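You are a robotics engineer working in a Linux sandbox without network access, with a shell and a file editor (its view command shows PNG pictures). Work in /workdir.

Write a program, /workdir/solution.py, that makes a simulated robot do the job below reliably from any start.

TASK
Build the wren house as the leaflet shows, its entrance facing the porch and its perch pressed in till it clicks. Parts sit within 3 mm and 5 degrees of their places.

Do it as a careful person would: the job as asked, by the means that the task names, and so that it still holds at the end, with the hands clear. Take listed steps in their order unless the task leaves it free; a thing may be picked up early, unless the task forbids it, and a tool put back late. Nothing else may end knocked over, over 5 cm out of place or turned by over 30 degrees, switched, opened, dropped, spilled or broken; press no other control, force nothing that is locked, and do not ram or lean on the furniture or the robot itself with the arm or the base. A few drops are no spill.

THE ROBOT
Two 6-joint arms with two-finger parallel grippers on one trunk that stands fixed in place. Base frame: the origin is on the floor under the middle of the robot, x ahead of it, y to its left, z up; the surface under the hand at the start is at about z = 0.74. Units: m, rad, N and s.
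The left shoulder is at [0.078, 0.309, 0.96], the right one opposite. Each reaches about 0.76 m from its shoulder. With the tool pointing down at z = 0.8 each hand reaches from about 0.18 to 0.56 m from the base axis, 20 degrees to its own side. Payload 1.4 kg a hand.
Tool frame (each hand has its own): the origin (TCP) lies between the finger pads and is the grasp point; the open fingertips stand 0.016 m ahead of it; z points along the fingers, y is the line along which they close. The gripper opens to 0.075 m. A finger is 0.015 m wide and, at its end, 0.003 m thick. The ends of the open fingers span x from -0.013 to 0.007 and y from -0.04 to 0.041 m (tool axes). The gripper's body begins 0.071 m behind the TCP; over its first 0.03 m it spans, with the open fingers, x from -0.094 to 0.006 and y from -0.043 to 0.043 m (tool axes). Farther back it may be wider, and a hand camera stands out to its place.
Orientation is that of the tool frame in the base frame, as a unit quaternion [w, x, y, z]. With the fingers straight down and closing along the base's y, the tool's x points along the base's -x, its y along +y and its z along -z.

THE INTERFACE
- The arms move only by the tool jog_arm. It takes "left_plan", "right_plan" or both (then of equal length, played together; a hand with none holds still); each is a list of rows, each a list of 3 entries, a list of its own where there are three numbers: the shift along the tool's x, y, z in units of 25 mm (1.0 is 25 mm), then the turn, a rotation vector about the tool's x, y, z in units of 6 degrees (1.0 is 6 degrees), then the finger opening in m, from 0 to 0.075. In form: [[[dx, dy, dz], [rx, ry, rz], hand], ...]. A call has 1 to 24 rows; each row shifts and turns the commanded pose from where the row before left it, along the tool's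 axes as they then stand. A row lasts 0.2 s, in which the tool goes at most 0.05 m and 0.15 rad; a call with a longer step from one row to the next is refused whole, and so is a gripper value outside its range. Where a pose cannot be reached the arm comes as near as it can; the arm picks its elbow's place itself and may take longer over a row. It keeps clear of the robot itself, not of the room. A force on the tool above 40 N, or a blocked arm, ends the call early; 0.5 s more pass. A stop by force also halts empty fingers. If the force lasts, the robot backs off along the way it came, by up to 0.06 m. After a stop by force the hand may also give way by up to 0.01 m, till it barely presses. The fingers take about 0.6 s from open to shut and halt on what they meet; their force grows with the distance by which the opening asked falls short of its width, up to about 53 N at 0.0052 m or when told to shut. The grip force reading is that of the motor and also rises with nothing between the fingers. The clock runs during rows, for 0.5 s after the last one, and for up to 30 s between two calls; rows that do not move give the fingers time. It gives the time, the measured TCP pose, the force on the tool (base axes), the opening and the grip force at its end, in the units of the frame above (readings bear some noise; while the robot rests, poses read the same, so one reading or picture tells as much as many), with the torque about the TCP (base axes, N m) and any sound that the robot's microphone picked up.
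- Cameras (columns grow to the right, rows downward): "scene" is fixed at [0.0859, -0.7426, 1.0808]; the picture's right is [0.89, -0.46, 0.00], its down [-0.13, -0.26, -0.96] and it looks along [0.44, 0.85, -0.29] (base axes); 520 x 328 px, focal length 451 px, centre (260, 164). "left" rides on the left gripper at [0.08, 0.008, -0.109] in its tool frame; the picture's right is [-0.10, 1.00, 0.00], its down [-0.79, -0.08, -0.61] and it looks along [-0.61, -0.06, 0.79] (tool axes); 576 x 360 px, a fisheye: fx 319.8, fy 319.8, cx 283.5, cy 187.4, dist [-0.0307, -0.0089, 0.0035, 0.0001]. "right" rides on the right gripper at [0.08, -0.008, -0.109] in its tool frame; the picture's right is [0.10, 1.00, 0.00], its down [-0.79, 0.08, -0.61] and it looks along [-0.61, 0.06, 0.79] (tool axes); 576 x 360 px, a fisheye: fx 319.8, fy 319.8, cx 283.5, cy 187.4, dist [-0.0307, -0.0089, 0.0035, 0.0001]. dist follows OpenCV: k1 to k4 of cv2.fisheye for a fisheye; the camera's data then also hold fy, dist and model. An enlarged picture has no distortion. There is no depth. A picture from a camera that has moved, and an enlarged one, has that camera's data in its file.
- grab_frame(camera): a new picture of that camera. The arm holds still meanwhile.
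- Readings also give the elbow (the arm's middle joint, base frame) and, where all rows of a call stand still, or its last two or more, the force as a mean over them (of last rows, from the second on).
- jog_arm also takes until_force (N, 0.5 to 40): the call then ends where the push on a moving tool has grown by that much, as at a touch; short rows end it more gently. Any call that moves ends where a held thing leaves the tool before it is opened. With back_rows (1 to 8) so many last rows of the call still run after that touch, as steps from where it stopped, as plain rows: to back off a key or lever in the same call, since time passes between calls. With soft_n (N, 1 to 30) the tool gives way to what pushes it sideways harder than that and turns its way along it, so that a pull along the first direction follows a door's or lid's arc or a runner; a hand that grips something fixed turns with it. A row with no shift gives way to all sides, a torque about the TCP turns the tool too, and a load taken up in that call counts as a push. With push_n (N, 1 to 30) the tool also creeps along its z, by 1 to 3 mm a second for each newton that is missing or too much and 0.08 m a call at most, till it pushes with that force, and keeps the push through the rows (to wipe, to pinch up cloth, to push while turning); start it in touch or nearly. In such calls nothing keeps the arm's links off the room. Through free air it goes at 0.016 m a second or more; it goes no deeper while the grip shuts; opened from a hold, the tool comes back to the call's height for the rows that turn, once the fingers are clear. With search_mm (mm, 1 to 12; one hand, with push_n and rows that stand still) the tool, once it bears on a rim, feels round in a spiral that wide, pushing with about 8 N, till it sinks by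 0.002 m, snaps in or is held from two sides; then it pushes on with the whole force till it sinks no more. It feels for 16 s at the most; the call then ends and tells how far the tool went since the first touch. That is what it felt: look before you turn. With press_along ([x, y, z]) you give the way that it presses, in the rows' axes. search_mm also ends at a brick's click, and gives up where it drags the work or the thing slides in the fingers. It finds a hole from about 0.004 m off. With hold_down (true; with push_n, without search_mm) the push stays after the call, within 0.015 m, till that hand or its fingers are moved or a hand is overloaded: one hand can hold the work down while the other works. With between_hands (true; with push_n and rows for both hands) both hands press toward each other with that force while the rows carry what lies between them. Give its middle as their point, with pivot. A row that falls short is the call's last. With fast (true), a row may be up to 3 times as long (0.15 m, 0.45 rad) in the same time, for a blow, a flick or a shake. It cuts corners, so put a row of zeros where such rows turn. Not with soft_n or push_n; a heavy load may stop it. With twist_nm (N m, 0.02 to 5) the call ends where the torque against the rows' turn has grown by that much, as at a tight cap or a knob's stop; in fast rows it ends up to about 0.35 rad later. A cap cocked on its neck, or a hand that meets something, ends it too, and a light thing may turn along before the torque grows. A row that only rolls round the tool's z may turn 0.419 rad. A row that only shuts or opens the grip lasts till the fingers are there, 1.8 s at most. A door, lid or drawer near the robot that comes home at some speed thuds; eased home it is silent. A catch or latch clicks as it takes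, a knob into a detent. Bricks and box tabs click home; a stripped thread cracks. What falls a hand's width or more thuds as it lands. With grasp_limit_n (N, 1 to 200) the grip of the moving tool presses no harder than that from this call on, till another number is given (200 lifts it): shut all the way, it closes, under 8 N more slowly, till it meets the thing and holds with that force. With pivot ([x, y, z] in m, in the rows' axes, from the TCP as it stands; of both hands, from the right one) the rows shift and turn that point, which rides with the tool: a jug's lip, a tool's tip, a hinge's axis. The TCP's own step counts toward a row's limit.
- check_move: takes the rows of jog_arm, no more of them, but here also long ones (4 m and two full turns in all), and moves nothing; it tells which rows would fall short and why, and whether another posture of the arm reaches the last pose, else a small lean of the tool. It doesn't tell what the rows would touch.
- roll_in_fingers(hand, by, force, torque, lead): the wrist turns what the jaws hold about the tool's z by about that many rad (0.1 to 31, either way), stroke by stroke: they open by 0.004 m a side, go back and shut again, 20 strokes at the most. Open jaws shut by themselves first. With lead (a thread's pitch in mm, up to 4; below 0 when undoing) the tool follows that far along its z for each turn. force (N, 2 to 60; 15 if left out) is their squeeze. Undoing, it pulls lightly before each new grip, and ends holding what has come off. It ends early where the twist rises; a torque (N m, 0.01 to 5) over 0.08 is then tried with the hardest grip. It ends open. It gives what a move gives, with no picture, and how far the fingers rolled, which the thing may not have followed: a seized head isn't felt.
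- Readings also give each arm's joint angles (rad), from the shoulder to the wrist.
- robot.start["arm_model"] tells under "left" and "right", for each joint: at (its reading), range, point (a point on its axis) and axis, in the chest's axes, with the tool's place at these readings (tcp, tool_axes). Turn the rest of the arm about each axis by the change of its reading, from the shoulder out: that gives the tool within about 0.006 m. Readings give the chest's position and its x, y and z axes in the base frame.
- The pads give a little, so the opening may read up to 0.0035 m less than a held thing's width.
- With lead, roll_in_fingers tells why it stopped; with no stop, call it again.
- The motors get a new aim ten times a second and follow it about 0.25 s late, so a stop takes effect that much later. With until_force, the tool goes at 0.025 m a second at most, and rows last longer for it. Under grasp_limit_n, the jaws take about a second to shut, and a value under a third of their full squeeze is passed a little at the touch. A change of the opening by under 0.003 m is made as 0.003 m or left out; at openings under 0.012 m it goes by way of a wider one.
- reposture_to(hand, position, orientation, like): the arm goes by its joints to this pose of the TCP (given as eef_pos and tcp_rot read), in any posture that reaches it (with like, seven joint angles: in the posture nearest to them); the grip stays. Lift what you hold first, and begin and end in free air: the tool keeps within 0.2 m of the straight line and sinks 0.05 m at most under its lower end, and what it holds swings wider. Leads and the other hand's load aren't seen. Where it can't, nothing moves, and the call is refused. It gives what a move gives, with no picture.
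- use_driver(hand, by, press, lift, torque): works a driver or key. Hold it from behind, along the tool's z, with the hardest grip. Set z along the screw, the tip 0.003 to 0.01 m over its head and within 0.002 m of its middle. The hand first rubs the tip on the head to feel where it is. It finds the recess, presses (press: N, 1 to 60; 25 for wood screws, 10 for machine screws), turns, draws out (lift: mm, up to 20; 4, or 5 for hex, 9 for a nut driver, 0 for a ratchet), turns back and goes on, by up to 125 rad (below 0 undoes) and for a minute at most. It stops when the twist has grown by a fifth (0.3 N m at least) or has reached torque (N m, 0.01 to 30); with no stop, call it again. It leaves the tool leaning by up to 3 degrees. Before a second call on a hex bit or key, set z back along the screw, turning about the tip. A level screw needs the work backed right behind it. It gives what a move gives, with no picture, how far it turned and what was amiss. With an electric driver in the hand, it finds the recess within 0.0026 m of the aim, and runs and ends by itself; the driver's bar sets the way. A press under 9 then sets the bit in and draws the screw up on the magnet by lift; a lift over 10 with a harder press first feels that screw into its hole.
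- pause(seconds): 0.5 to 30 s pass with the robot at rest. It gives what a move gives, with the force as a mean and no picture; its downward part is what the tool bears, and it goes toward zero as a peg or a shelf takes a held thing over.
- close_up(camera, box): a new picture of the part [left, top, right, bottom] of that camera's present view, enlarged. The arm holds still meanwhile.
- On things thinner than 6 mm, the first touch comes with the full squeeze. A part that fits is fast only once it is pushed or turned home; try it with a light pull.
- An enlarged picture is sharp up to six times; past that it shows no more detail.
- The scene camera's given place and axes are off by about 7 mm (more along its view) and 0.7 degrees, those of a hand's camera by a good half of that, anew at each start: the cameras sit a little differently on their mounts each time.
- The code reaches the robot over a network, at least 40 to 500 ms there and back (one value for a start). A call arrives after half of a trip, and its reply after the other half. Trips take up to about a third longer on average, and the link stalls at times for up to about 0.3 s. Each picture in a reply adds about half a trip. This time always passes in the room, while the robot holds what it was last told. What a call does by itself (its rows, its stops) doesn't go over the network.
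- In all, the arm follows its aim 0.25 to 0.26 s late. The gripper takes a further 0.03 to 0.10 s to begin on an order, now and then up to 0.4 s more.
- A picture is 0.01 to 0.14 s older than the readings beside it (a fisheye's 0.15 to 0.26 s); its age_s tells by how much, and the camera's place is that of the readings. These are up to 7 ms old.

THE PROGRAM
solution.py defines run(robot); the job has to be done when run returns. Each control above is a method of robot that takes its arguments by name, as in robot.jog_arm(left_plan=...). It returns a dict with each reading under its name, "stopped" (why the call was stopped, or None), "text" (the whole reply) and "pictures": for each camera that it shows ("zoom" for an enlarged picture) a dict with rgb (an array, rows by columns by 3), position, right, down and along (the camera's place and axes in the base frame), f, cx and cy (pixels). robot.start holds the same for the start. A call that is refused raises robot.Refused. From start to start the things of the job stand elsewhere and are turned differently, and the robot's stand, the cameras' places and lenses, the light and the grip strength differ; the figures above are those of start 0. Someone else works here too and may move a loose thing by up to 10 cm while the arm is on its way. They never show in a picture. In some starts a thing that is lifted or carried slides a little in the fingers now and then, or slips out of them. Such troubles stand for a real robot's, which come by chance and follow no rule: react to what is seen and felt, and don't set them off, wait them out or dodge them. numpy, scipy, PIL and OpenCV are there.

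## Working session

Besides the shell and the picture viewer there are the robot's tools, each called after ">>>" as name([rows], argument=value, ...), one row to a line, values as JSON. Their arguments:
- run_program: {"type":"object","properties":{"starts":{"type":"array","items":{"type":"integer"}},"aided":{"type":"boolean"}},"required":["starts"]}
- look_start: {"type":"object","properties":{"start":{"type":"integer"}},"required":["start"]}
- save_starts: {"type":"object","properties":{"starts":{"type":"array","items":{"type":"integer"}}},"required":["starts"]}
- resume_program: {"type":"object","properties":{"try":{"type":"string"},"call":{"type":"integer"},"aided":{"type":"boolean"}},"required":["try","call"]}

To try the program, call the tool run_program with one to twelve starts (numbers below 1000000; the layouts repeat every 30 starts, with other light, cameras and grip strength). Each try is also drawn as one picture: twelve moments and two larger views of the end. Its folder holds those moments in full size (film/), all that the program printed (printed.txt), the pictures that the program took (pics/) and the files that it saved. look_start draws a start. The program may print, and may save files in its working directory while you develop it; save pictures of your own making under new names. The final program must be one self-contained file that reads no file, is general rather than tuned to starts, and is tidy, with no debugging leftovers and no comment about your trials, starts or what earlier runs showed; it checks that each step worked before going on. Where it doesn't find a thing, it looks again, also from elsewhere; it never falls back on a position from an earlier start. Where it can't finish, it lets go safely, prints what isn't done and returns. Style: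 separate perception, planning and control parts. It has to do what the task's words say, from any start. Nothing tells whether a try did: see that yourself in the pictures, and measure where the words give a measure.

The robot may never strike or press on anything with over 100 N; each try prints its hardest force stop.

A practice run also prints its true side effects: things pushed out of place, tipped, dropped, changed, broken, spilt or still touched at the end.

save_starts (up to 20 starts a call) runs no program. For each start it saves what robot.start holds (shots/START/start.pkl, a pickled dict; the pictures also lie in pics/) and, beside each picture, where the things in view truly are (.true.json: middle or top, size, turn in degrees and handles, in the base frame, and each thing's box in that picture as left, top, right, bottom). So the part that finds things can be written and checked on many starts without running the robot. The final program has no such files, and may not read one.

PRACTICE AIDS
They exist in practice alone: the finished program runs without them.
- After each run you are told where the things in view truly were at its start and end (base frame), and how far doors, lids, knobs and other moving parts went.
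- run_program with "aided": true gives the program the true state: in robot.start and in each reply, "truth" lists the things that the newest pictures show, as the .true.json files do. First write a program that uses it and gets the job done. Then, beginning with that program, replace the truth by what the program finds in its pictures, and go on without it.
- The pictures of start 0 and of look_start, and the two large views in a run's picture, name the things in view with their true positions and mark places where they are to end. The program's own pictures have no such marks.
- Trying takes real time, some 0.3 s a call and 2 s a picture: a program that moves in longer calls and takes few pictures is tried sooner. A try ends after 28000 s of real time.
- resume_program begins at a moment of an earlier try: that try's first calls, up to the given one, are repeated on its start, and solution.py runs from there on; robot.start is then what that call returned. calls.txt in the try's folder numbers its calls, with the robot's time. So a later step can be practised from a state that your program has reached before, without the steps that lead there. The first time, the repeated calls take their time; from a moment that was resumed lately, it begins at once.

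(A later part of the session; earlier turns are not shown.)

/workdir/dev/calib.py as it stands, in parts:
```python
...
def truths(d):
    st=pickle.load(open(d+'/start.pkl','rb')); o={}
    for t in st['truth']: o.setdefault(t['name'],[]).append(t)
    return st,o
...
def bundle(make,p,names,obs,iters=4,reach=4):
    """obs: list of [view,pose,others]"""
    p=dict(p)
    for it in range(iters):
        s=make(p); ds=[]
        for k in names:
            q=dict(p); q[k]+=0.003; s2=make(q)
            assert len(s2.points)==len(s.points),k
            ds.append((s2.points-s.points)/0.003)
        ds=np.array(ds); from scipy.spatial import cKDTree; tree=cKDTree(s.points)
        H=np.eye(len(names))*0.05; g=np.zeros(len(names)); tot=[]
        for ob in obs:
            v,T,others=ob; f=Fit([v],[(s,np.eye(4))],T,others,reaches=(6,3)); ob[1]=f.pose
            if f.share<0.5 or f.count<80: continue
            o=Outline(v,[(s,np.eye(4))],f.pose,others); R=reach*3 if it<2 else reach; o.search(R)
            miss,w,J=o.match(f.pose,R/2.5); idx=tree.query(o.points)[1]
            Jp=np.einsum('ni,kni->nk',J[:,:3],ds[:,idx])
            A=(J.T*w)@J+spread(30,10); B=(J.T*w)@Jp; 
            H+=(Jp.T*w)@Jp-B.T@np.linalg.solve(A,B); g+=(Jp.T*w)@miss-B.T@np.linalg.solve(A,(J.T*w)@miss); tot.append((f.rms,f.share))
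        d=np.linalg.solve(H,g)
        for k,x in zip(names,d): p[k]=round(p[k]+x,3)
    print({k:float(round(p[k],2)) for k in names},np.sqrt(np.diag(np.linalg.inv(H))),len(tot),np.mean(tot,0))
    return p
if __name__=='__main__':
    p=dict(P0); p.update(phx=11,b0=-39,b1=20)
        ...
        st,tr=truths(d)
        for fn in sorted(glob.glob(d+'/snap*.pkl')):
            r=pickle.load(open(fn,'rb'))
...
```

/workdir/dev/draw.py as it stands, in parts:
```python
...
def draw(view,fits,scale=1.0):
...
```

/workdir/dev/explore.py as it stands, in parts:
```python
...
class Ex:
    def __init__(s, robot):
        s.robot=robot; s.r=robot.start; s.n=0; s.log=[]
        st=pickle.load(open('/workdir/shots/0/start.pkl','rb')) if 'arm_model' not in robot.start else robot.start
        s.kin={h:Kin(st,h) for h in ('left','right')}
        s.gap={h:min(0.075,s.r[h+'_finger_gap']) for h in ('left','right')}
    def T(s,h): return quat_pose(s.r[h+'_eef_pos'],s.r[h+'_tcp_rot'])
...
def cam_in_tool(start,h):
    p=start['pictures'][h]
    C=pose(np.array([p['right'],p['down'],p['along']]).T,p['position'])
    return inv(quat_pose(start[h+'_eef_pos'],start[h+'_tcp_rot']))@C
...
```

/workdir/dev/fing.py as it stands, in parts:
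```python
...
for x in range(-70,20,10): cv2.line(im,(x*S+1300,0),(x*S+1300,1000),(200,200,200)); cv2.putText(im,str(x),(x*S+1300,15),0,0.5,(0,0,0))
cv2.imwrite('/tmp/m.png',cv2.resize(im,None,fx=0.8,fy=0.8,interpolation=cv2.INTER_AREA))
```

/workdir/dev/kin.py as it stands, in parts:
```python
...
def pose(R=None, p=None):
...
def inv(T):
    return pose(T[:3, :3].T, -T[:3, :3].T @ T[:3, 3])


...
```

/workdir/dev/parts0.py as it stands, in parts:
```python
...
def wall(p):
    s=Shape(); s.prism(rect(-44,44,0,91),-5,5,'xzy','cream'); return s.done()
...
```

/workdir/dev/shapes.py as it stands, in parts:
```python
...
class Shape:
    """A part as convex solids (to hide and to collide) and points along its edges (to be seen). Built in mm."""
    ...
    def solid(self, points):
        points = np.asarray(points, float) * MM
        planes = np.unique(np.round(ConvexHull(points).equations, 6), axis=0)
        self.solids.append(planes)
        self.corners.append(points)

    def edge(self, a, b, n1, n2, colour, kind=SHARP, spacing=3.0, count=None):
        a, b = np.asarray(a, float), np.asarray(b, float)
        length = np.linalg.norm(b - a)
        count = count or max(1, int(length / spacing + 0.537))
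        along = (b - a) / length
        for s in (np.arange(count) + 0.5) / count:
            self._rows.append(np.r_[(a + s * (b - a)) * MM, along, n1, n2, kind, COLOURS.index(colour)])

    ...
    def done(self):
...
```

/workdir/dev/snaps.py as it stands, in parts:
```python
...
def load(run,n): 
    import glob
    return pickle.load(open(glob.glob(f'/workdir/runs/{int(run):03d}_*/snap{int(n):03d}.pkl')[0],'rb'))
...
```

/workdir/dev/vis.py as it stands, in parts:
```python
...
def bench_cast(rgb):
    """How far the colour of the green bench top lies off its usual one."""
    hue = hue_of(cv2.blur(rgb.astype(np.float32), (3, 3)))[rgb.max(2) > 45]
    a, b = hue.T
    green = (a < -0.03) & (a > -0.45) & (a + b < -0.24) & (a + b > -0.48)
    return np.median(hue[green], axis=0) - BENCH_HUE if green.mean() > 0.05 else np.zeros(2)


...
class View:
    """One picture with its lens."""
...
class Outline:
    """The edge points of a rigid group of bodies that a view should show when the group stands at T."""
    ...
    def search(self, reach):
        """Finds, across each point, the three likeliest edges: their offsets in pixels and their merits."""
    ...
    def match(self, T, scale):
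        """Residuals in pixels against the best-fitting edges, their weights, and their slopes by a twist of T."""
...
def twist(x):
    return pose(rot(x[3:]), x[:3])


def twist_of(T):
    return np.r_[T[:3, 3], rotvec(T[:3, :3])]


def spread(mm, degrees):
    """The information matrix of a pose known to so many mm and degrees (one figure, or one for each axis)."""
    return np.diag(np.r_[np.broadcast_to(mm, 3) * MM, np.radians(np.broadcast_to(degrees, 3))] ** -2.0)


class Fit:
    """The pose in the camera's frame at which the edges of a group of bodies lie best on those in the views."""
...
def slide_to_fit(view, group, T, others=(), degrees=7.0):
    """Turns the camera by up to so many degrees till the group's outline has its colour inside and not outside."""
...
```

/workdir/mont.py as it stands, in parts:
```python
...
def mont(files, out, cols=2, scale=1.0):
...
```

```bash
cd /workdir
cd dev; cat > fing2.py <<'EOF'
from calib import *
from explore import cam_in_tool
def fingers(p,gap):
    s=Shape(); g=gap*500
    for sg in (-1,1):
        s.solid([(0,sg*(g+1),0),(0.1,sg*(g+1),0),(0,sg*(g+1.1),0),(0,sg*(g+1),0.1)])
        def at(x,t,z): return (x,sg*(g+t),z)
        s.edge(at(p['x0'],p['t0'],13),at(p['x1'],p['t1'],-8),(1,0,0),(0,sg,3),'dark',count=20)
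        s.edge(at(p['x2'],p['t2'],-14),at(p['x3'],p['t3'],-38),(1,0,0),(0,sg,3),'dark',count=24)
        s.edge(at(p['x0'],0.7,p['zt']),at(p['x0'],1.9,p['zt']),(1,0,0),(0,0,1),'dark',count=8)
        if g>20: s.edge(at(p['b0'],p['i0'],12),at(p['b1'],p['i1'],-25),(0,-sg,0),(-1,0,1),'dark',count=30)
    return s.done()
if __name__=='__main__':
    from scipy.optimize import least_squares
    p=dict(x0=6,x1=6,x2=6,x3=6,t0=2.9,t1=7,t2=8.8,t3=19,zt=15.7,b0=-8,b1=-34,i0=0,i1=0)
    names=['x1','x2','x3','t0','t1','t2','t3','b0','b1','i0','i1']
    cams=[]
    for d in sorted(glob.glob('/workdir/runs/010_*')):
        st,tr=truths(d)
        for h in ('left','right'):
            vs=[]
            for fn in sorted(glob.glob(d+'/snap*.pkl')):
                r=pickle.load(open(fn,'rb'))
                if r['cam']==h and r['tag']=='finger': vs.append((View(r['pic'],bench_cast(r['pic']['rgb'])),r['reading'][h+'_finger_gap']))
            X=cam_in_tool(st,h); X=pose(Rotation.from_matrix(X[:3,:3]).as_matrix(),X[:3,3]); cams.append([X,vs,inv(X)])
    I=np.eye(4)
    for c in cams:
        v,gap=c[1][0]; g=[(fingers(p,gap),I)]
        c[2]=Fit([v],g,slide_to_fit(v,g,c[2],degrees=5),prior=inv(c[0]),information=spread(8,0.4),reaches=(20,14,7,4)).pose
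    from scipy.spatial import cKDTree
    for it in range(8):
        n=len(names); H=np.zeros((n+6*len(cams),)*2); b=np.zeros(len(H)); H[:n,:n]=np.eye(n)*0.1; allm=[]
        for i,c in enumerate(cams):
            sl=slice(n+6*i,n+6*i+6); L=spread(6,0.4); H[sl,sl]+=L; b[sl]-=L@twist_of(c[0]@c[2])
            for v,gap in c[1]:
                s=fingers(p,gap); ds=np.array([(fingers({**p,k:p[k]+0.01},gap).points-s.points)/0.01 for k in names])
                o=Outline(v,[(s,I)],c[2]); o.search(8 if it<3 else 4); miss,w,J=o.match(c[2],3 if it<3 else 1.2); idx=cKDTree(s.points).query(o.points)[1]
                A=np.zeros((len(miss),len(H))); A[:,:n]=np.einsum('ni,kni->nk',J[:,:3],ds[:,idx]); A[:,sl]=J
                H+=(A.T*w)@A; b+=(A.T*w)@miss; allm.append((np.median(np.abs(miss)),(np.abs(miss)<1.2).mean()))
        x=np.linalg.solve(H,b)
        for k,d in zip(names,x): p[k]+=d
        for i,c in enumerate(cams): c[2]=c[2]@twist(x[n+6*i:n+6*i+6])
    print({k:float(round(v,2)) for k,v in p.items()},np.mean(allm,0))
    ims=[]
    for c in cams:
        v,gap=c[1][0]; g=[(fingers(p,gap),I)]
        f=Fit([v],g,slide_to_fit(v,g,inv(c[0]),degrees=5),prior=inv(c[0]),information=spread(8,0.4),reaches=(20,14,7,4,3))
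        print(twist_of(c[0]@c[2])*[1e3,1e3,1e3,57.3,57.3,57.3],'single',twist_of(inv(c[2])@f.pose)*[1e3,1e3,1e3,57.3,57.3,57.3],f.share,[g for v,g in c[1]])
    for v,gap in cams[1][1][:4]: ims.append(draw(v,[Fit([v],[(fingers(p,gap),I)],cams[1][2],information=spread(0.01,0.01),reaches=(3,))]))
    ims+=[pickle.load(open(fn,'rb'))['pic']['rgb'][:460] for fn in ('/workdir/runs/010_start2/snap015.pkl','/workdir/runs/010_start8/snap015.pkl')]
    snaps.mont(ims,'/tmp/m.png',3)
EOF
python3 fing2.py
```

```text
{'x0': 6.0, 'x1': 5.97, 'x2': 6.46, 'x3': 6.85, 't0': 2.92, 't1': 6.64, 't2': 7.88, 't3': 17.49, 'zt': 15.7, 'b0': -8.68, 'b1': -42.26, 'i0': -0.61, 'i1': 1.32} [0.6  0.78]
[-6.14 -1.09  3.11 -0.01  0.08  0.22] single [-0.15 -0.04  0.28  0.02 -0.01 -0.02] 1.0 [0.075, 0.0499, 0.025, 0.0, 0.0745]
[-2.46 -1.92 -4.29 -0.15 -0.36 -0.41] single [0.   0.24 0.12 0.2  0.13 0.44] 0.8170731707317073 [0.075, 0.0499, 0.025, 0.0, 0.075]
[-2.93 -3.76  8.89 -0.11 -0.64  0.08] single [0.01 0.01 0.04 0.01 0.2  0.02] 0.7378048780487805 [0.0751, 0.0499, 0.0249, 0.0, 0.0751]
[ 2.51  2.49 -6.33 -0.58 -0.27 -0.36] single [ 0.07  0.25 -0.04  0.31  0.09  0.52] 0.8170731707317073 [0.0751, 0.0499, 0.0249, 0.0, 0.0751]
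[ 2.46 -2.68  1.42 -0.03  0.35  0.2 ] single [-0.05 -0.09  0.01 -0.06 -0.08 -0.13] 0.9390243902439024 [0.075, 0.05, 0.0251, 0.0, 0.075]
[-4.76  2.07  6.54 -0.36  0.3  -0.28] single [-0.03  0.11  0.04  0.31 -0.16  0.32] 0.8048780487804879 [0.075, 0.05, 0.0251, 0.0, 0.0749]
[ 1.9  -1.1   3.45 -0.02  0.05  0.2 ] single [ 0.03 -0.13 -0.11 -0.09  0.02 -0.2 ] 0.9817073170731707 [0.075, 0.05, 0.025, 0.0, 0.075]
[ 3.3   1.69 -5.12 -0.3   0.48  0.05] single [-0.06  0.01 -0.06  0.13 -0.13  0.1 ] 0.8170731707317073 [0.075, 0.05, 0.025, 0.0, 0.075]
```

View /tmp/m.png

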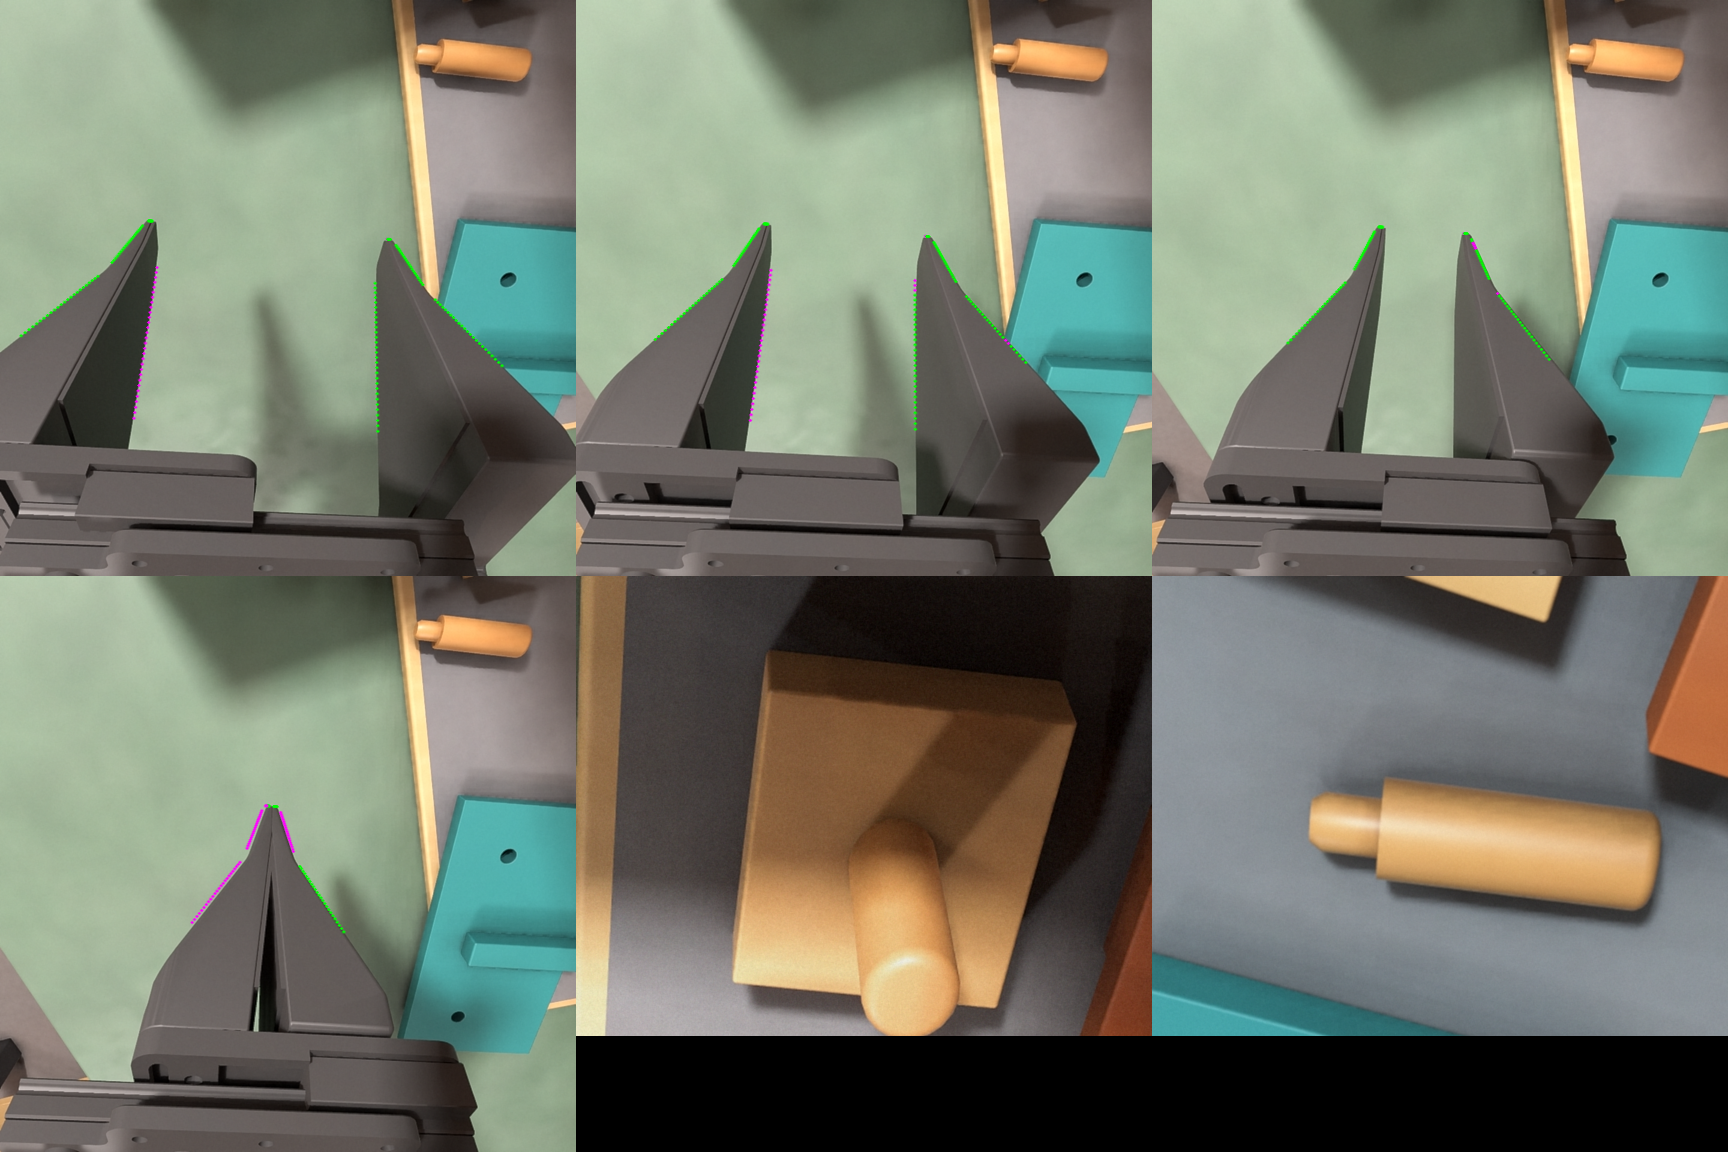

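```bash
cd /workdir; ls; ls dev runs shots | head -120; wc -l dev/*.py
```

```text
dev
mont.py
pics
runs
shots
solution.py
start0
dev:
__pycache__
calib.py
calib2.py
draw.py
explore.py
fing.py
fing2.py
kerr.py
kerr2.py
kin.py
parts0.py
shapes.py
snaps.py
t1.py
vis.py

runs:
003_start0
004_start2
005_start0
006_start0
007_start0
008_start17
008_start2
008_start4
008_start9
009_start17
009_start2
009_start4
009_start9
010_start13
010_start2
010_start22
010_start8

shots:
0
1
10
11
12
13
14
15
16
17
18
19
2
20
21
22
23
24
25
26
27
28
29
3
4
5
6
7
8
9
   58 dev/calib.py
   19 dev/calib2.py
   13 dev/draw.py
   46 dev/explore.py
   25 dev/fing.py
   51 dev/fing2.py
   23 dev/kerr.py
   32 dev/kerr2.py
  120 dev/kin.py
   35 dev/parts0.py
  109 dev/shapes.py
   18 dev/snaps.py
   17 dev/t1.py
  241 dev/vis.py
  807 total
```

```bash
cd /workdir/dev; cat kin.py shapes.py vis.py
```

```text
import numpy as np
from scipy.spatial.transform import Rotation


def pose(R=None, p=None):
    T = np.eye(4)
    if R is not None:
        T[:3, :3] = R
    if p is not None:
        T[:3, 3] = p
    return T


def shift(x=0.0, y=0.0, z=0.0):
    return pose(None, (x, y, z))


def rot(v):
    """Rotation matrix of a rotation vector."""
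    a = float(np.sqrt(v[0] * v[0] + v[1] * v[1] + v[2] * v[2]))
    if a < 1e-12:
        return np.eye(3)
    x, y, z = v[0] / a, v[1] / a, v[2] / a
    K = np.array([[0, -z, y], [z, 0, -x], [-y, x, 0]])
    return np.eye(3) + np.sin(a) * K + (1 - np.cos(a)) * K @ K


def rotvec(R):
    w = np.array([R[2, 1] - R[1, 2], R[0, 2] - R[2, 0], R[1, 0] - R[0, 1]]) / 2
    s, c = np.linalg.norm(w), (R[0, 0] + R[1, 1] + R[2, 2] - 1) / 2
    if c < -0.95:
        return Rotation.from_matrix(R[:3, :3]).as_rotvec()
    return w if s < 1e-9 else w * np.arctan2(s, c) / s


def turn(axis, degrees):
    v = np.zeros(3)
    v["xyz".index(axis)] = np.radians(degrees)
    return pose(rot(v))


def inv(T):
    return pose(T[:3, :3].T, -T[:3, :3].T @ T[:3, 3])


def apply(T, P):
    return np.asarray(P, float) @ T[:3, :3].T + T[:3, 3]


def quat_pose(p, q):
    return pose(Rotation.from_quat([q[1], q[2], q[3], q[0]]).as_matrix(), p)


DOWN = pose(np.diag([-1.0, 1.0, -1.0]))


def spin(axis, angles):
    """Rotation matrices about the axis 0, 1 or 2, for an array of angles."""
    c, s = np.cos(angles), np.sin(angles)
    i, j = (axis + 1) % 3, (axis + 2) % 3
    R = np.zeros(np.shape(angles) + (3, 3))
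    R[..., axis, axis], R[..., i, i], R[..., j, j], R[..., j, i], R[..., i, j] = 1, c, c, s, -s
    return R


class Kin:
    """Closed-form kinematics of one arm (a yaw, three pitches, a swing and a roll), for arrays of poses or angles."""

    JOINTS = [0, 1, 3, 4, 5, 6]
    SQUARE = np.array([0, 0, np.pi / 2, np.pi / 2, np.pi / 2, 0])

    def __init__(self, start, hand):
        model = start["arm_model"][hand]
        at, points, axes = (np.array(model[key])[self.JOINTS] for key in ("at", "point", "axis"))
        self.lo, self.hi = np.array(model["range"])[self.JOINTS].T
        T = pose(None, start["chest position"])
        for i, change in enumerate(self.SQUARE - at):
            R = rot(axes[i] / np.linalg.norm(axes[i]) * change)
            T, points[i], axes[i] = T @ pose(R, points[i] - R @ points[i]), apply(T, points[i]), T[:3, :3] @ axes[i]
        self.sign = np.sign([axes[0, 2], 1, 1, 1, -axes[4, 0], -axes[5, 2]])
        self.base = np.array([points[0, 0], points[0, 1], points[1, 2]])
        self.offset = points[1, 0] - points[0, 0]
        self.upper = points[2, 2] - points[1, 2]
        self.fore = (points[3] - points[2]) * [1, 0, 1]
        self.drop = points[3, 2] - points[4, 2]
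        self.reach = DOWN[:3, :3] @ (apply(T, model["tcp"]) - [points[5, 0], points[5, 1], points[4, 2]]) * [1, 0, 1]

    def joints(self, q):
        """The tool's pose, and the places of the shoulder, the elbow and the two wrist joints."""
        a = (np.asarray(q) - self.SQUARE) * self.sign
        yaw = spin(2, a[..., 0])
        links = [yaw @ spin(1, a[..., 1:k].sum(-1)) for k in (2, 3, 4)]
        points = [self.base + self.offset * yaw[..., 0]]
        for R, link in zip(links, ([0, 0, self.upper], self.fore, [0, 0, -self.drop])):
            points.append(points[-1] + R @ np.asarray(link, float))
        T = np.zeros(a.shape[:-1] + (4, 4))
        T[..., :3, :3] = links[2] @ spin(0, -a[..., 4]) @ spin(2, -a[..., 5]) @ DOWN[:3, :3]
        T[..., :3, 3], T[..., 3, 3] = points[-1] + T[..., :3, :3] @ self.reach, 1
        return T, np.stack(points, -2)

    def fk(self, q):
        return self.joints(q)[0]

    def ik(self, T):
        """Joint angles, and how far (rad) they stay inside their ranges: below 0 where the pose is out of reach."""
        wrist = T[..., :3, 3] - T[..., :3, :3] @ self.reach - self.base
        yaw = np.arctan2(wrist[..., 1], wrist[..., 0])
        R = spin(2, -yaw) @ T[..., :3, :3] @ DOWN[:3, :3]
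        pitch = np.arctan2(R[..., 0, 2], R[..., 2, 2])
        swing = np.arcsin(np.clip(R[..., 1, 2], -1, 1))
        roll = -np.arctan2(R[..., 1, 0], R[..., 1, 1])
        r = np.hypot(wrist[..., 0], wrist[..., 1]) - self.offset + self.drop * np.sin(pitch)
        z = wrist[..., 2] + self.drop * np.cos(pitch)
        fore, chord = np.linalg.norm(self.fore), np.hypot(r, z)
        bend = (chord ** 2 - self.upper ** 2 - fore ** 2) / (2 * self.upper * fore)
        elbow = np.arccos(np.clip(bend, -1, 1))
        shoulder = np.arctan2(r, z) - np.arctan2(fore * np.sin(elbow), self.upper + fore * np.cos(elbow))
        elbow = elbow - np.arctan2(self.fore[0], self.fore[2])
        q = np.stack([yaw, shoulder, elbow, pitch - shoulder - elbow, swing, roll], -1) * self.sign + self.SQUARE
        return q, np.minimum(np.minimum(q - self.lo, self.hi - q).min(-1), 2 * (1 - bend))
import numpy as np
from scipy.spatial import ConvexHull
from kin import *

MM = 0.001
SHARP, SMOOTH, RIM = 0, 1, 2


def unit(v):
    v = np.asarray(v, float)
    return v / np.linalg.norm(v, axis=-1, keepdims=True)


class Shape:
    """A part as convex solids (to hide and to collide) and points along its edges (to be seen). Built in mm."""

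    def __init__(self):
        self.solids, self.corners, self._rows = [], [], []

    def solid(self, points):
        points = np.asarray(points, float) * MM
        planes = np.unique(np.round(ConvexHull(points).equations, 6), axis=0)
        self.solids.append(planes)
        self.corners.append(points)

    def edge(self, a, b, n1, n2, colour, kind=SHARP, spacing=3.0, count=None):
        a, b = np.asarray(a, float), np.asarray(b, float)
        length = np.linalg.norm(b - a)
        count = count or max(1, int(length / spacing + 0.537))
        along = (b - a) / length
        for s in (np.arange(count) + 0.5) / count:
            self._rows.append(np.r_[(a + s * (b - a)) * MM, along, n1, n2, kind, COLOURS.index(colour)])

    def prism(self, outline, lo, hi, axes, colour, skip=(), spacing=3.0):
        """outline runs anticlockwise in axes[0:2] and is drawn out along axes[2]. Edges of faces in skip are left out."""
        order = ["xyz".index(c) for c in axes]

        def at(u, v, w):
            p = np.zeros(3)
            p[order] = u, v, w
            return p

        n = len(outline)
        self.solid([at(u, v, w) for u, v in outline for w in (lo, hi)])
        sides = [(outline[i], outline[(i + 1) % n]) for i in range(n)]
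        normals = [unit(at(b[1] - a[1], a[0] - b[0], 0)) for a, b in sides]
        for i, (a, b) in enumerate(sides):
            if i in skip:
                continue
            for name, w, sign in (("lo", lo, -1), ("hi", hi, 1)):
                if name not in skip:
                    self.edge(at(*a, w), at(*b, w), normals[i], at(0, 0, sign), colour, spacing=spacing)
            if (i + 1) % n not in skip:
                self.edge(at(*b, lo), at(*b, hi), normals[i], normals[(i + 1) % n], colour, spacing=1.2)

    def rod(self, start, axis, profile, colour, spacing=1.5, sides=16):
        """A convex body of revolution; profile lists (distance along the axis, radius)."""
        axis = unit(axis)
        u = unit(np.cross(axis, [0.3, 0.9, 0.1] if abs(axis[1]) < 0.7 else [1, 0, 0]))
        v = np.cross(axis, u)

        def radial(k):
            return np.cos(2 * np.pi * k / sides) * u + np.sin(2 * np.pi * k / sides) * v

        def at(i, k):
            return np.asarray(start, float) + profile[i][0] * axis + profile[i][1] * radial(k)

        def face(i, k):
            if i < 0 or i >= len(profile) - 1:
                return -axis if i < 0 else axis
            (s0, r0), (s1, r1) = profile[i], profile[i + 1]
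            return unit((s1 - s0) * radial(k + 0.5) + (r0 - r1) * axis)

        self.solid([at(i, k) for i in range(len(profile)) for k in range(0, sides, 2)])
        for k in range(sides):
            for i in range(len(profile)):
                self.edge(at(i, k), at(i, k + 1), face(i - 1, k), face(i, k), colour, SMOOTH, spacing)
                if i + 1 < len(profile):
                    self.edge(at(i, k), at(i + 1, k), face(i, k - 1), face(i, k), colour, SMOOTH, spacing)

    def opening(self, loop, normal, colour, spacing=2.0):
        """The rim of a slot or hole in the face with this normal."""
        loop = np.asarray(loop, float)
        for a, b in zip(loop, np.roll(loop, -1, axis=0)):
            wall = unit(np.cross(normal, b - a))
            wall *= np.sign(wall @ (loop.mean(0) - a))
            self.edge(a, b, normal, wall, colour, RIM, spacing)

    def hole(self, centre, normal, radius, colour, sides=16):
        u = unit(np.cross(normal, [1, 0, 0]))
        v = np.cross(normal, u)
        a = 2 * np.pi * np.arange(sides)[:, None] / sides
        self.opening(centre + radius / np.cos(np.pi / sides) * (np.cos(a) * u + np.sin(a) * v), normal, colour, 3.0)

    def done(self):
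        rows = np.array(self._rows).reshape(-1, 14)
        self.points, self.along, self.n1, self.n2 = (rows[:, i:i + 3] for i in (0, 3, 6, 9))
        self.kind, self.colour = rows[:, 12].astype(int), rows[:, 13].astype(int)
        every = np.vstack(self.corners)
        self.middle = (every.min(0) + every.max(0)) / 2
        self.radius = np.linalg.norm(every - self.middle, axis=1).max()
        return self


COLOURS = ["orange", "red", "cream", "teal", "wood", "dark"]


def rect(x0, x1, y0, y1):
    return [(x0, y0), (x1, y0), (x1, y1), (x0, y1)]
import cv2
import numpy as np
from scipy.ndimage import gaussian_filter1d
from kin import *
from shapes import *

# Colours as lines in the plane (log R/G, log B/G) once the bench top has been balanced to BENCH_HUE.
BENCH_HUE = np.array([-0.17, -0.19])
HUES = {"orange": ((0.45, -0.36), (0.74, -0.80), 0.085), "red": ((0.80, -0.07), (1.40, -0.30), 0.13),
        "cream": ((0.03, -0.17), (0.14, -0.33), 0.06), "teal": ((-0.50, -0.02), (-1.30, -0.05), 0.10),
        "wood": ((0.20, -0.34), (0.42, -0.72), 0.06), "dark": ((0.0, 0.0), (0.10, -0.04), 0.06)}


def hue_of(rgb):
    logs = np.log(rgb + 6.0)
    return logs[..., [0, 2]] - logs[..., 1:2]


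def bench_cast(rgb):
    """How far the colour of the green bench top lies off its usual one."""
    hue = hue_of(cv2.blur(rgb.astype(np.float32), (3, 3)))[rgb.max(2) > 45]
    a, b = hue.T
    green = (a < -0.03) & (a > -0.45) & (a + b < -0.24) & (a + b > -0.48)
    return np.median(hue[green], axis=0) - BENCH_HUE if green.mean() > 0.05 else np.zeros(2)


def likeness(hue, colour):
    a, b, width = HUES[colour]
    a, d = np.float32(a), np.subtract(b, a, dtype=np.float32)
    u, v = hue[..., 0] - a[0], hue[..., 1] - a[1]
    s = np.clip((u * d[0] + v * d[1]) / (d @ d), 0, 1)
    return np.exp(-((u - s * d[0]) ** 2 + (v - s * d[1]) ** 2) / np.float32(2 * width ** 2))


class View:
    """One picture with its lens."""

    def __init__(self, picture, cast):
        self.rgb = picture["rgb"].astype(np.float32)
        self.height, self.width = self.rgb.shape[:2]
        self.f = np.array([picture["f"], picture.get("fy", picture["f"])], float)
        self.dist = picture["dist"] if picture.get("model") == "fisheye" else None
        self.centre = np.array([picture["cx"], picture["cy"]], float) - 0.5
        axes = np.array([picture["right"], picture["down"], picture["along"]]).T
        self.given = pose(Rotation.from_matrix(axes).as_matrix(), picture["position"])
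        self.cast = np.float32(cast)
        self._maps = {}

    def _bend(self, angle):
        k, a2 = self.dist, angle * angle
        return angle * (1 + a2 * (k[0] + a2 * (k[1] + a2 * (k[2] + a2 * k[3]))))

    def project(self, P):
        if self.dist is None:
            return P[..., :2] / np.maximum(P[..., 2:], 1e-3) * self.f + self.centre
        r = np.hypot(P[..., 0], P[..., 1]) + 1e-12
        return P[..., :2] * (self._bend(np.minimum(np.arctan2(r, P[..., 2]), 1.5)) / r)[..., None] * self.f + self.centre

    def rays(self, pixels):
        m = (np.asarray(pixels, float) - self.centre) / self.f
        if self.dist is None:
            return unit(np.concatenate([m, np.ones(m.shape[:-1] + (1,))], -1))
        r = np.linalg.norm(m, axis=-1, keepdims=True) + 1e-12
        angle = r.copy()
        for _ in range(6):
            angle += r - self._bend(angle)
        return np.concatenate([m / r * np.sin(angle), np.cos(angle)], -1)

    def inside(self, pixels, margin=3):
        return ((pixels > margin) & (pixels < np.array([self.width, self.height]) - 1 - margin)).all(-1)

    def map(self, colour):
        if "hue" not in self._maps:
            self._maps["hue"] = hue_of(cv2.GaussianBlur(self.rgb, (0, 0), 0.8)) - self.cast
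        if colour not in self._maps:
            self._maps[colour] = likeness(self._maps["hue"], colour)
        return self._maps[colour]

    def sample(self, image, pixels):
        return cv2.remap(image, pixels.astype(np.float32), None, cv2.INTER_LINEAR, borderMode=cv2.BORDER_REPLICATE)


def hidden(P, bodies, slack=0.0008):
    """Which of the points P (camera frame) lie behind one of the bodies, a list of (shape, pose)."""
    reach = np.linalg.norm(P, axis=1)
    rays = P / reach[:, None]
    out = np.zeros(len(P), bool)
    for shape, T in bodies:
        middle = apply(T, shape.middle)
        near = np.flatnonzero(~out & (middle @ middle - (rays @ middle) ** 2 < shape.radius ** 2))
        if not len(near):
            continue
        eye, local = -T[:3, 3] @ T[:3, :3], rays[near] @ T[:3, :3]
        for planes in shape.solids:
            rate = local @ planes[:, :3].T
            rate[np.abs(rate) < 1e-9] = 1e-9
            t = -(planes[:, :3] @ eye + planes[:, 3]) / rate
            enter = np.where(rate < 0, t, 0.0).max(1)
            leave = np.minimum(np.where(rate > 0, t, np.inf).min(1), reach[near])
            out[near[leave - enter > slack]] = True
    return out


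class Outline:
    """The edge points of a rigid group of bodies that a view should show when the group stands at T."""

    def __init__(self, view, group, T, others=()):
        placed = [(shape, T @ S) for shape, S in group]
        rows = []
        for index, ((shape, S), (_, W)) in enumerate(zip(group, placed)):
            sight = unit(-W[:3, 3] @ W[:3, :3] - shape.points)
            f1, f2 = (shape.n1 * sight).sum(1), (shape.n2 * sight).sum(1)
            front, back = np.maximum(f1, f2), np.minimum(f1, f2)
            keep = np.where(shape.kind == RIM, f1 > 0.25, front > 0) & ~((shape.kind == SMOOTH) & (back > 0))
            keep &= ~((shape.kind == SHARP) & (back > 0) & (back < 0.1))
            crease = (shape.kind == SHARP) & (back > 0)
            rows.append(np.c_[apply(S, shape.points), shape.along @ S[:3, :3].T, (shape.n1 + shape.n2) @ S[:3, :3].T,
                              shape.n2 @ S[:3, :3].T, shape.kind, crease, shape.colour, np.full(len(keep), index)][keep])
        rows = np.vstack(rows)
        P = apply(T, rows[:, :3])
        pixels = view.project(P)
        keep = view.inside(pixels) & (P[:, 2] > 0.02)
        keep[keep] = ~hidden(P[keep], placed + list(others))
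        rows, P, pixels = rows[keep], P[keep], pixels[keep]
        step = view.project(P + 1e-4 * rows[:, 3:6] @ T[:3, :3].T) - pixels
        length = np.linalg.norm(step, axis=1) + 1e-12
        normal = step[:, ::-1] * [1, -1] / length[:, None]
        outward = np.where(rows[:, 12:13] == RIM, rows[:, 9:12], rows[:, 6:9]) @ T[:3, :3].T
        normal *= np.where(((view.project(P + 1e-4 * outward) - pixels) * normal).sum(1) < 0, -1, 1)[:, None]
        keep = length > 0.2e-4 * view.f[0] / np.linalg.norm(P, axis=1)
        self.view, self.points, self.pixels, self.normal = view, rows[keep, :3], pixels[keep], normal[keep]
        self.rim, self.crease = rows[keep, 12] == RIM, rows[keep, 13] > 0
        self.colour, self.body = rows[keep, 14].astype(int), rows[keep, 15].astype(int)

    def __len__(self):
        return len(self.points)

    def likeness(self, pixels):
        out = np.zeros(pixels.shape[:2], np.float32)
        for c in np.unique(self.colour):
            mine = self.colour == c
            out[mine] = self.view.sample(self.view.map(COLOURS[c]), pixels[mine])
        return out

    def search(self, reach):
        """Finds, across each point, the three likeliest edges: their offsets in pixels and their merits."""
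        pad = 7
        s = np.arange(-2 * reach - pad, 2 * reach + pad + 1) * 0.5
        line = self.pixels[:, None] + s[None, :, None] * self.normal[:, None]
        side = self.normal[:, None, ::-1] * [1, -1]
        rgb = sum(self.view.sample(self.view.rgb, line + k * side) for k in (-1.0, 0.0, 1.0)) / 3
        slope = np.linalg.norm(gaussian_filter1d(rgb, 1.4, axis=1, order=1), axis=2) * 2
        strength = slope / (gaussian_filter1d(rgb.max(2), 6, axis=1) + 25)
        like = self.likeness(line)
        inner = np.maximum(np.roll(like, 4, 1), np.roll(like, 7, 1))
        outer = np.minimum(np.roll(like, -4, 1), np.roll(like, -7, 1))
        fits = np.where(self.crease[:, None], 0.6 * np.minimum(inner, outer),
                        inner * np.where(self.rim[:, None], 1.0, 1 - 0.75 * outer))
        merit = fits * strength / (strength + 0.04) * (strength > 0.012)
        before, after = np.roll(slope, 1, 1), np.roll(slope, -1, 1)
        merit[(slope < before) | (slope <= after) | ~self.view.inside(line, 1)] = 0
        merit[:, :pad] = merit[:, -pad:] = 0
        offsets = s + 0.25 * (before - after) / np.minimum(before - 2 * slope + after, -1e-6)
        best = np.argsort(-merit, axis=1)[:, :3]
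        self.merit = np.take_along_axis(merit, best, 1)
        self.offsets = np.where(self.merit > 0.02, np.take_along_axis(offsets, best, 1), 1e3)

    def match(self, T, scale):
        """Residuals in pixels against the best-fitting edges, their weights, and their slopes by a twist of T."""
        P = apply(T, self.points)
        pixels = self.view.project(P)
        slopes = np.stack([((self.view.project(P + 1e-5 * axis) - pixels) * self.normal).sum(1) / 1e-5
                           for axis in T[:3, :3].T], 1)
        misses = self.offsets - ((pixels - self.pixels) * self.normal).sum(1)[:, None]
        weights = self.merit / (1 + (misses / scale) ** 2) ** 2
        pick = np.argmax(weights, 1)[:, None]
        return (np.take_along_axis(misses, pick, 1)[:, 0], np.take_along_axis(weights, pick, 1)[:, 0],
                np.c_[slopes, np.cross(self.points, slopes)])


def twist(x):
    return pose(rot(x[3:]), x[:3])


def twist_of(T):
    return np.r_[T[:3, 3], rotvec(T[:3, :3])]


def spread(mm, degrees):
    """The information matrix of a pose known to so many mm and degrees (one figure, or one for each axis)."""
    return np.diag(np.r_[np.broadcast_to(mm, 3) * MM, np.radians(np.broadcast_to(degrees, 3))] ** -2.0)


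class Fit:
    """The pose in the camera's frame at which the edges of a group of bodies lie best on those in the views."""

    NOISE = 1.5

    def __init__(self, views, group, guess, others=(), prior=None, information=None, reaches=(14, 7, 4, 3)):
        prior = guess if prior is None else prior
        information = spread(30, 10) if information is None else information
        T, self.information, self.outlines = guess, information, []
        self.count, self.share, self.rms = 0, 0.0, np.inf
        for reach in reaches:
            self.outlines = [o for o in (Outline(view, group, T, others) for view in views) if len(o)]
            if not self.outlines:
                break
            for outline in self.outlines:
                outline.search(reach)
            for scale in np.geomspace(0.7, 0.3, 5) * reach:
                miss, weight, J = (np.concatenate(x) for x in zip(*(o.match(T, scale) for o in self.outlines)))
                JW = J.T * weight / max(self.NOISE, 0.5 * scale) ** 2
                self.information = JW @ J + information
                T = T @ twist(np.linalg.solve(self.information, JW @ miss - information @ twist_of(inv(prior) @ T)))
        self.pose = T
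        if self.outlines:
            miss, weight, _ = (np.concatenate(x) for x in zip(*(o.match(T, 1.0) for o in self.outlines)))
            plain = np.concatenate([~o.crease for o in self.outlines])
            good = (np.abs(miss) < 1.2) & (weight > 0.03)
            self.count, self.share = int(good.sum()), float(good[plain].mean()) if plain.any() else 0.0
            self.rms = float(np.sqrt(np.mean(miss[good] ** 2))) if good.any() else np.inf


def slide_to_fit(view, group, T, others=(), degrees=7.0):
    """Turns the camera by up to so many degrees till the group's outline has its colour inside and not outside."""
    outline = Outline(view, group, T, others)
    if len(outline) < 10:
        return T
    keep = np.flatnonzero(~outline.crease & ~outline.rim)
    keep = keep[::max(1, len(keep) // 250)]
    rays = unit(apply(T, outline.points[keep]))
    middle = unit(rays.mean(0))
    u = unit(np.cross(middle, [0, 1, 0]))
    grid = np.radians(np.arange(-degrees, degrees + 0.01, max(0.25, degrees / 14)))
    turns = np.array([a * u + b * np.cross(middle, u) for a in grid for b in grid])
    outline.colour = outline.colour[keep]
    pixels = view.project(rays[:, None] + np.cross(turns[None], rays[:, None]))
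    depth = (grid[1] - grid[0]) * view.f[0] * outline.normal[keep, None]
    score = sum(outline.likeness(pixels - k * depth) - outline.likeness(pixels + k * depth) for k in (0.8, 1.6))
    score = (score * view.inside(pixels)).mean(0) - 0.1 * (turns ** 2).sum(1) / grid[-1] ** 2
    return pose(rot(turns[np.argmax(score)])) @ T
```

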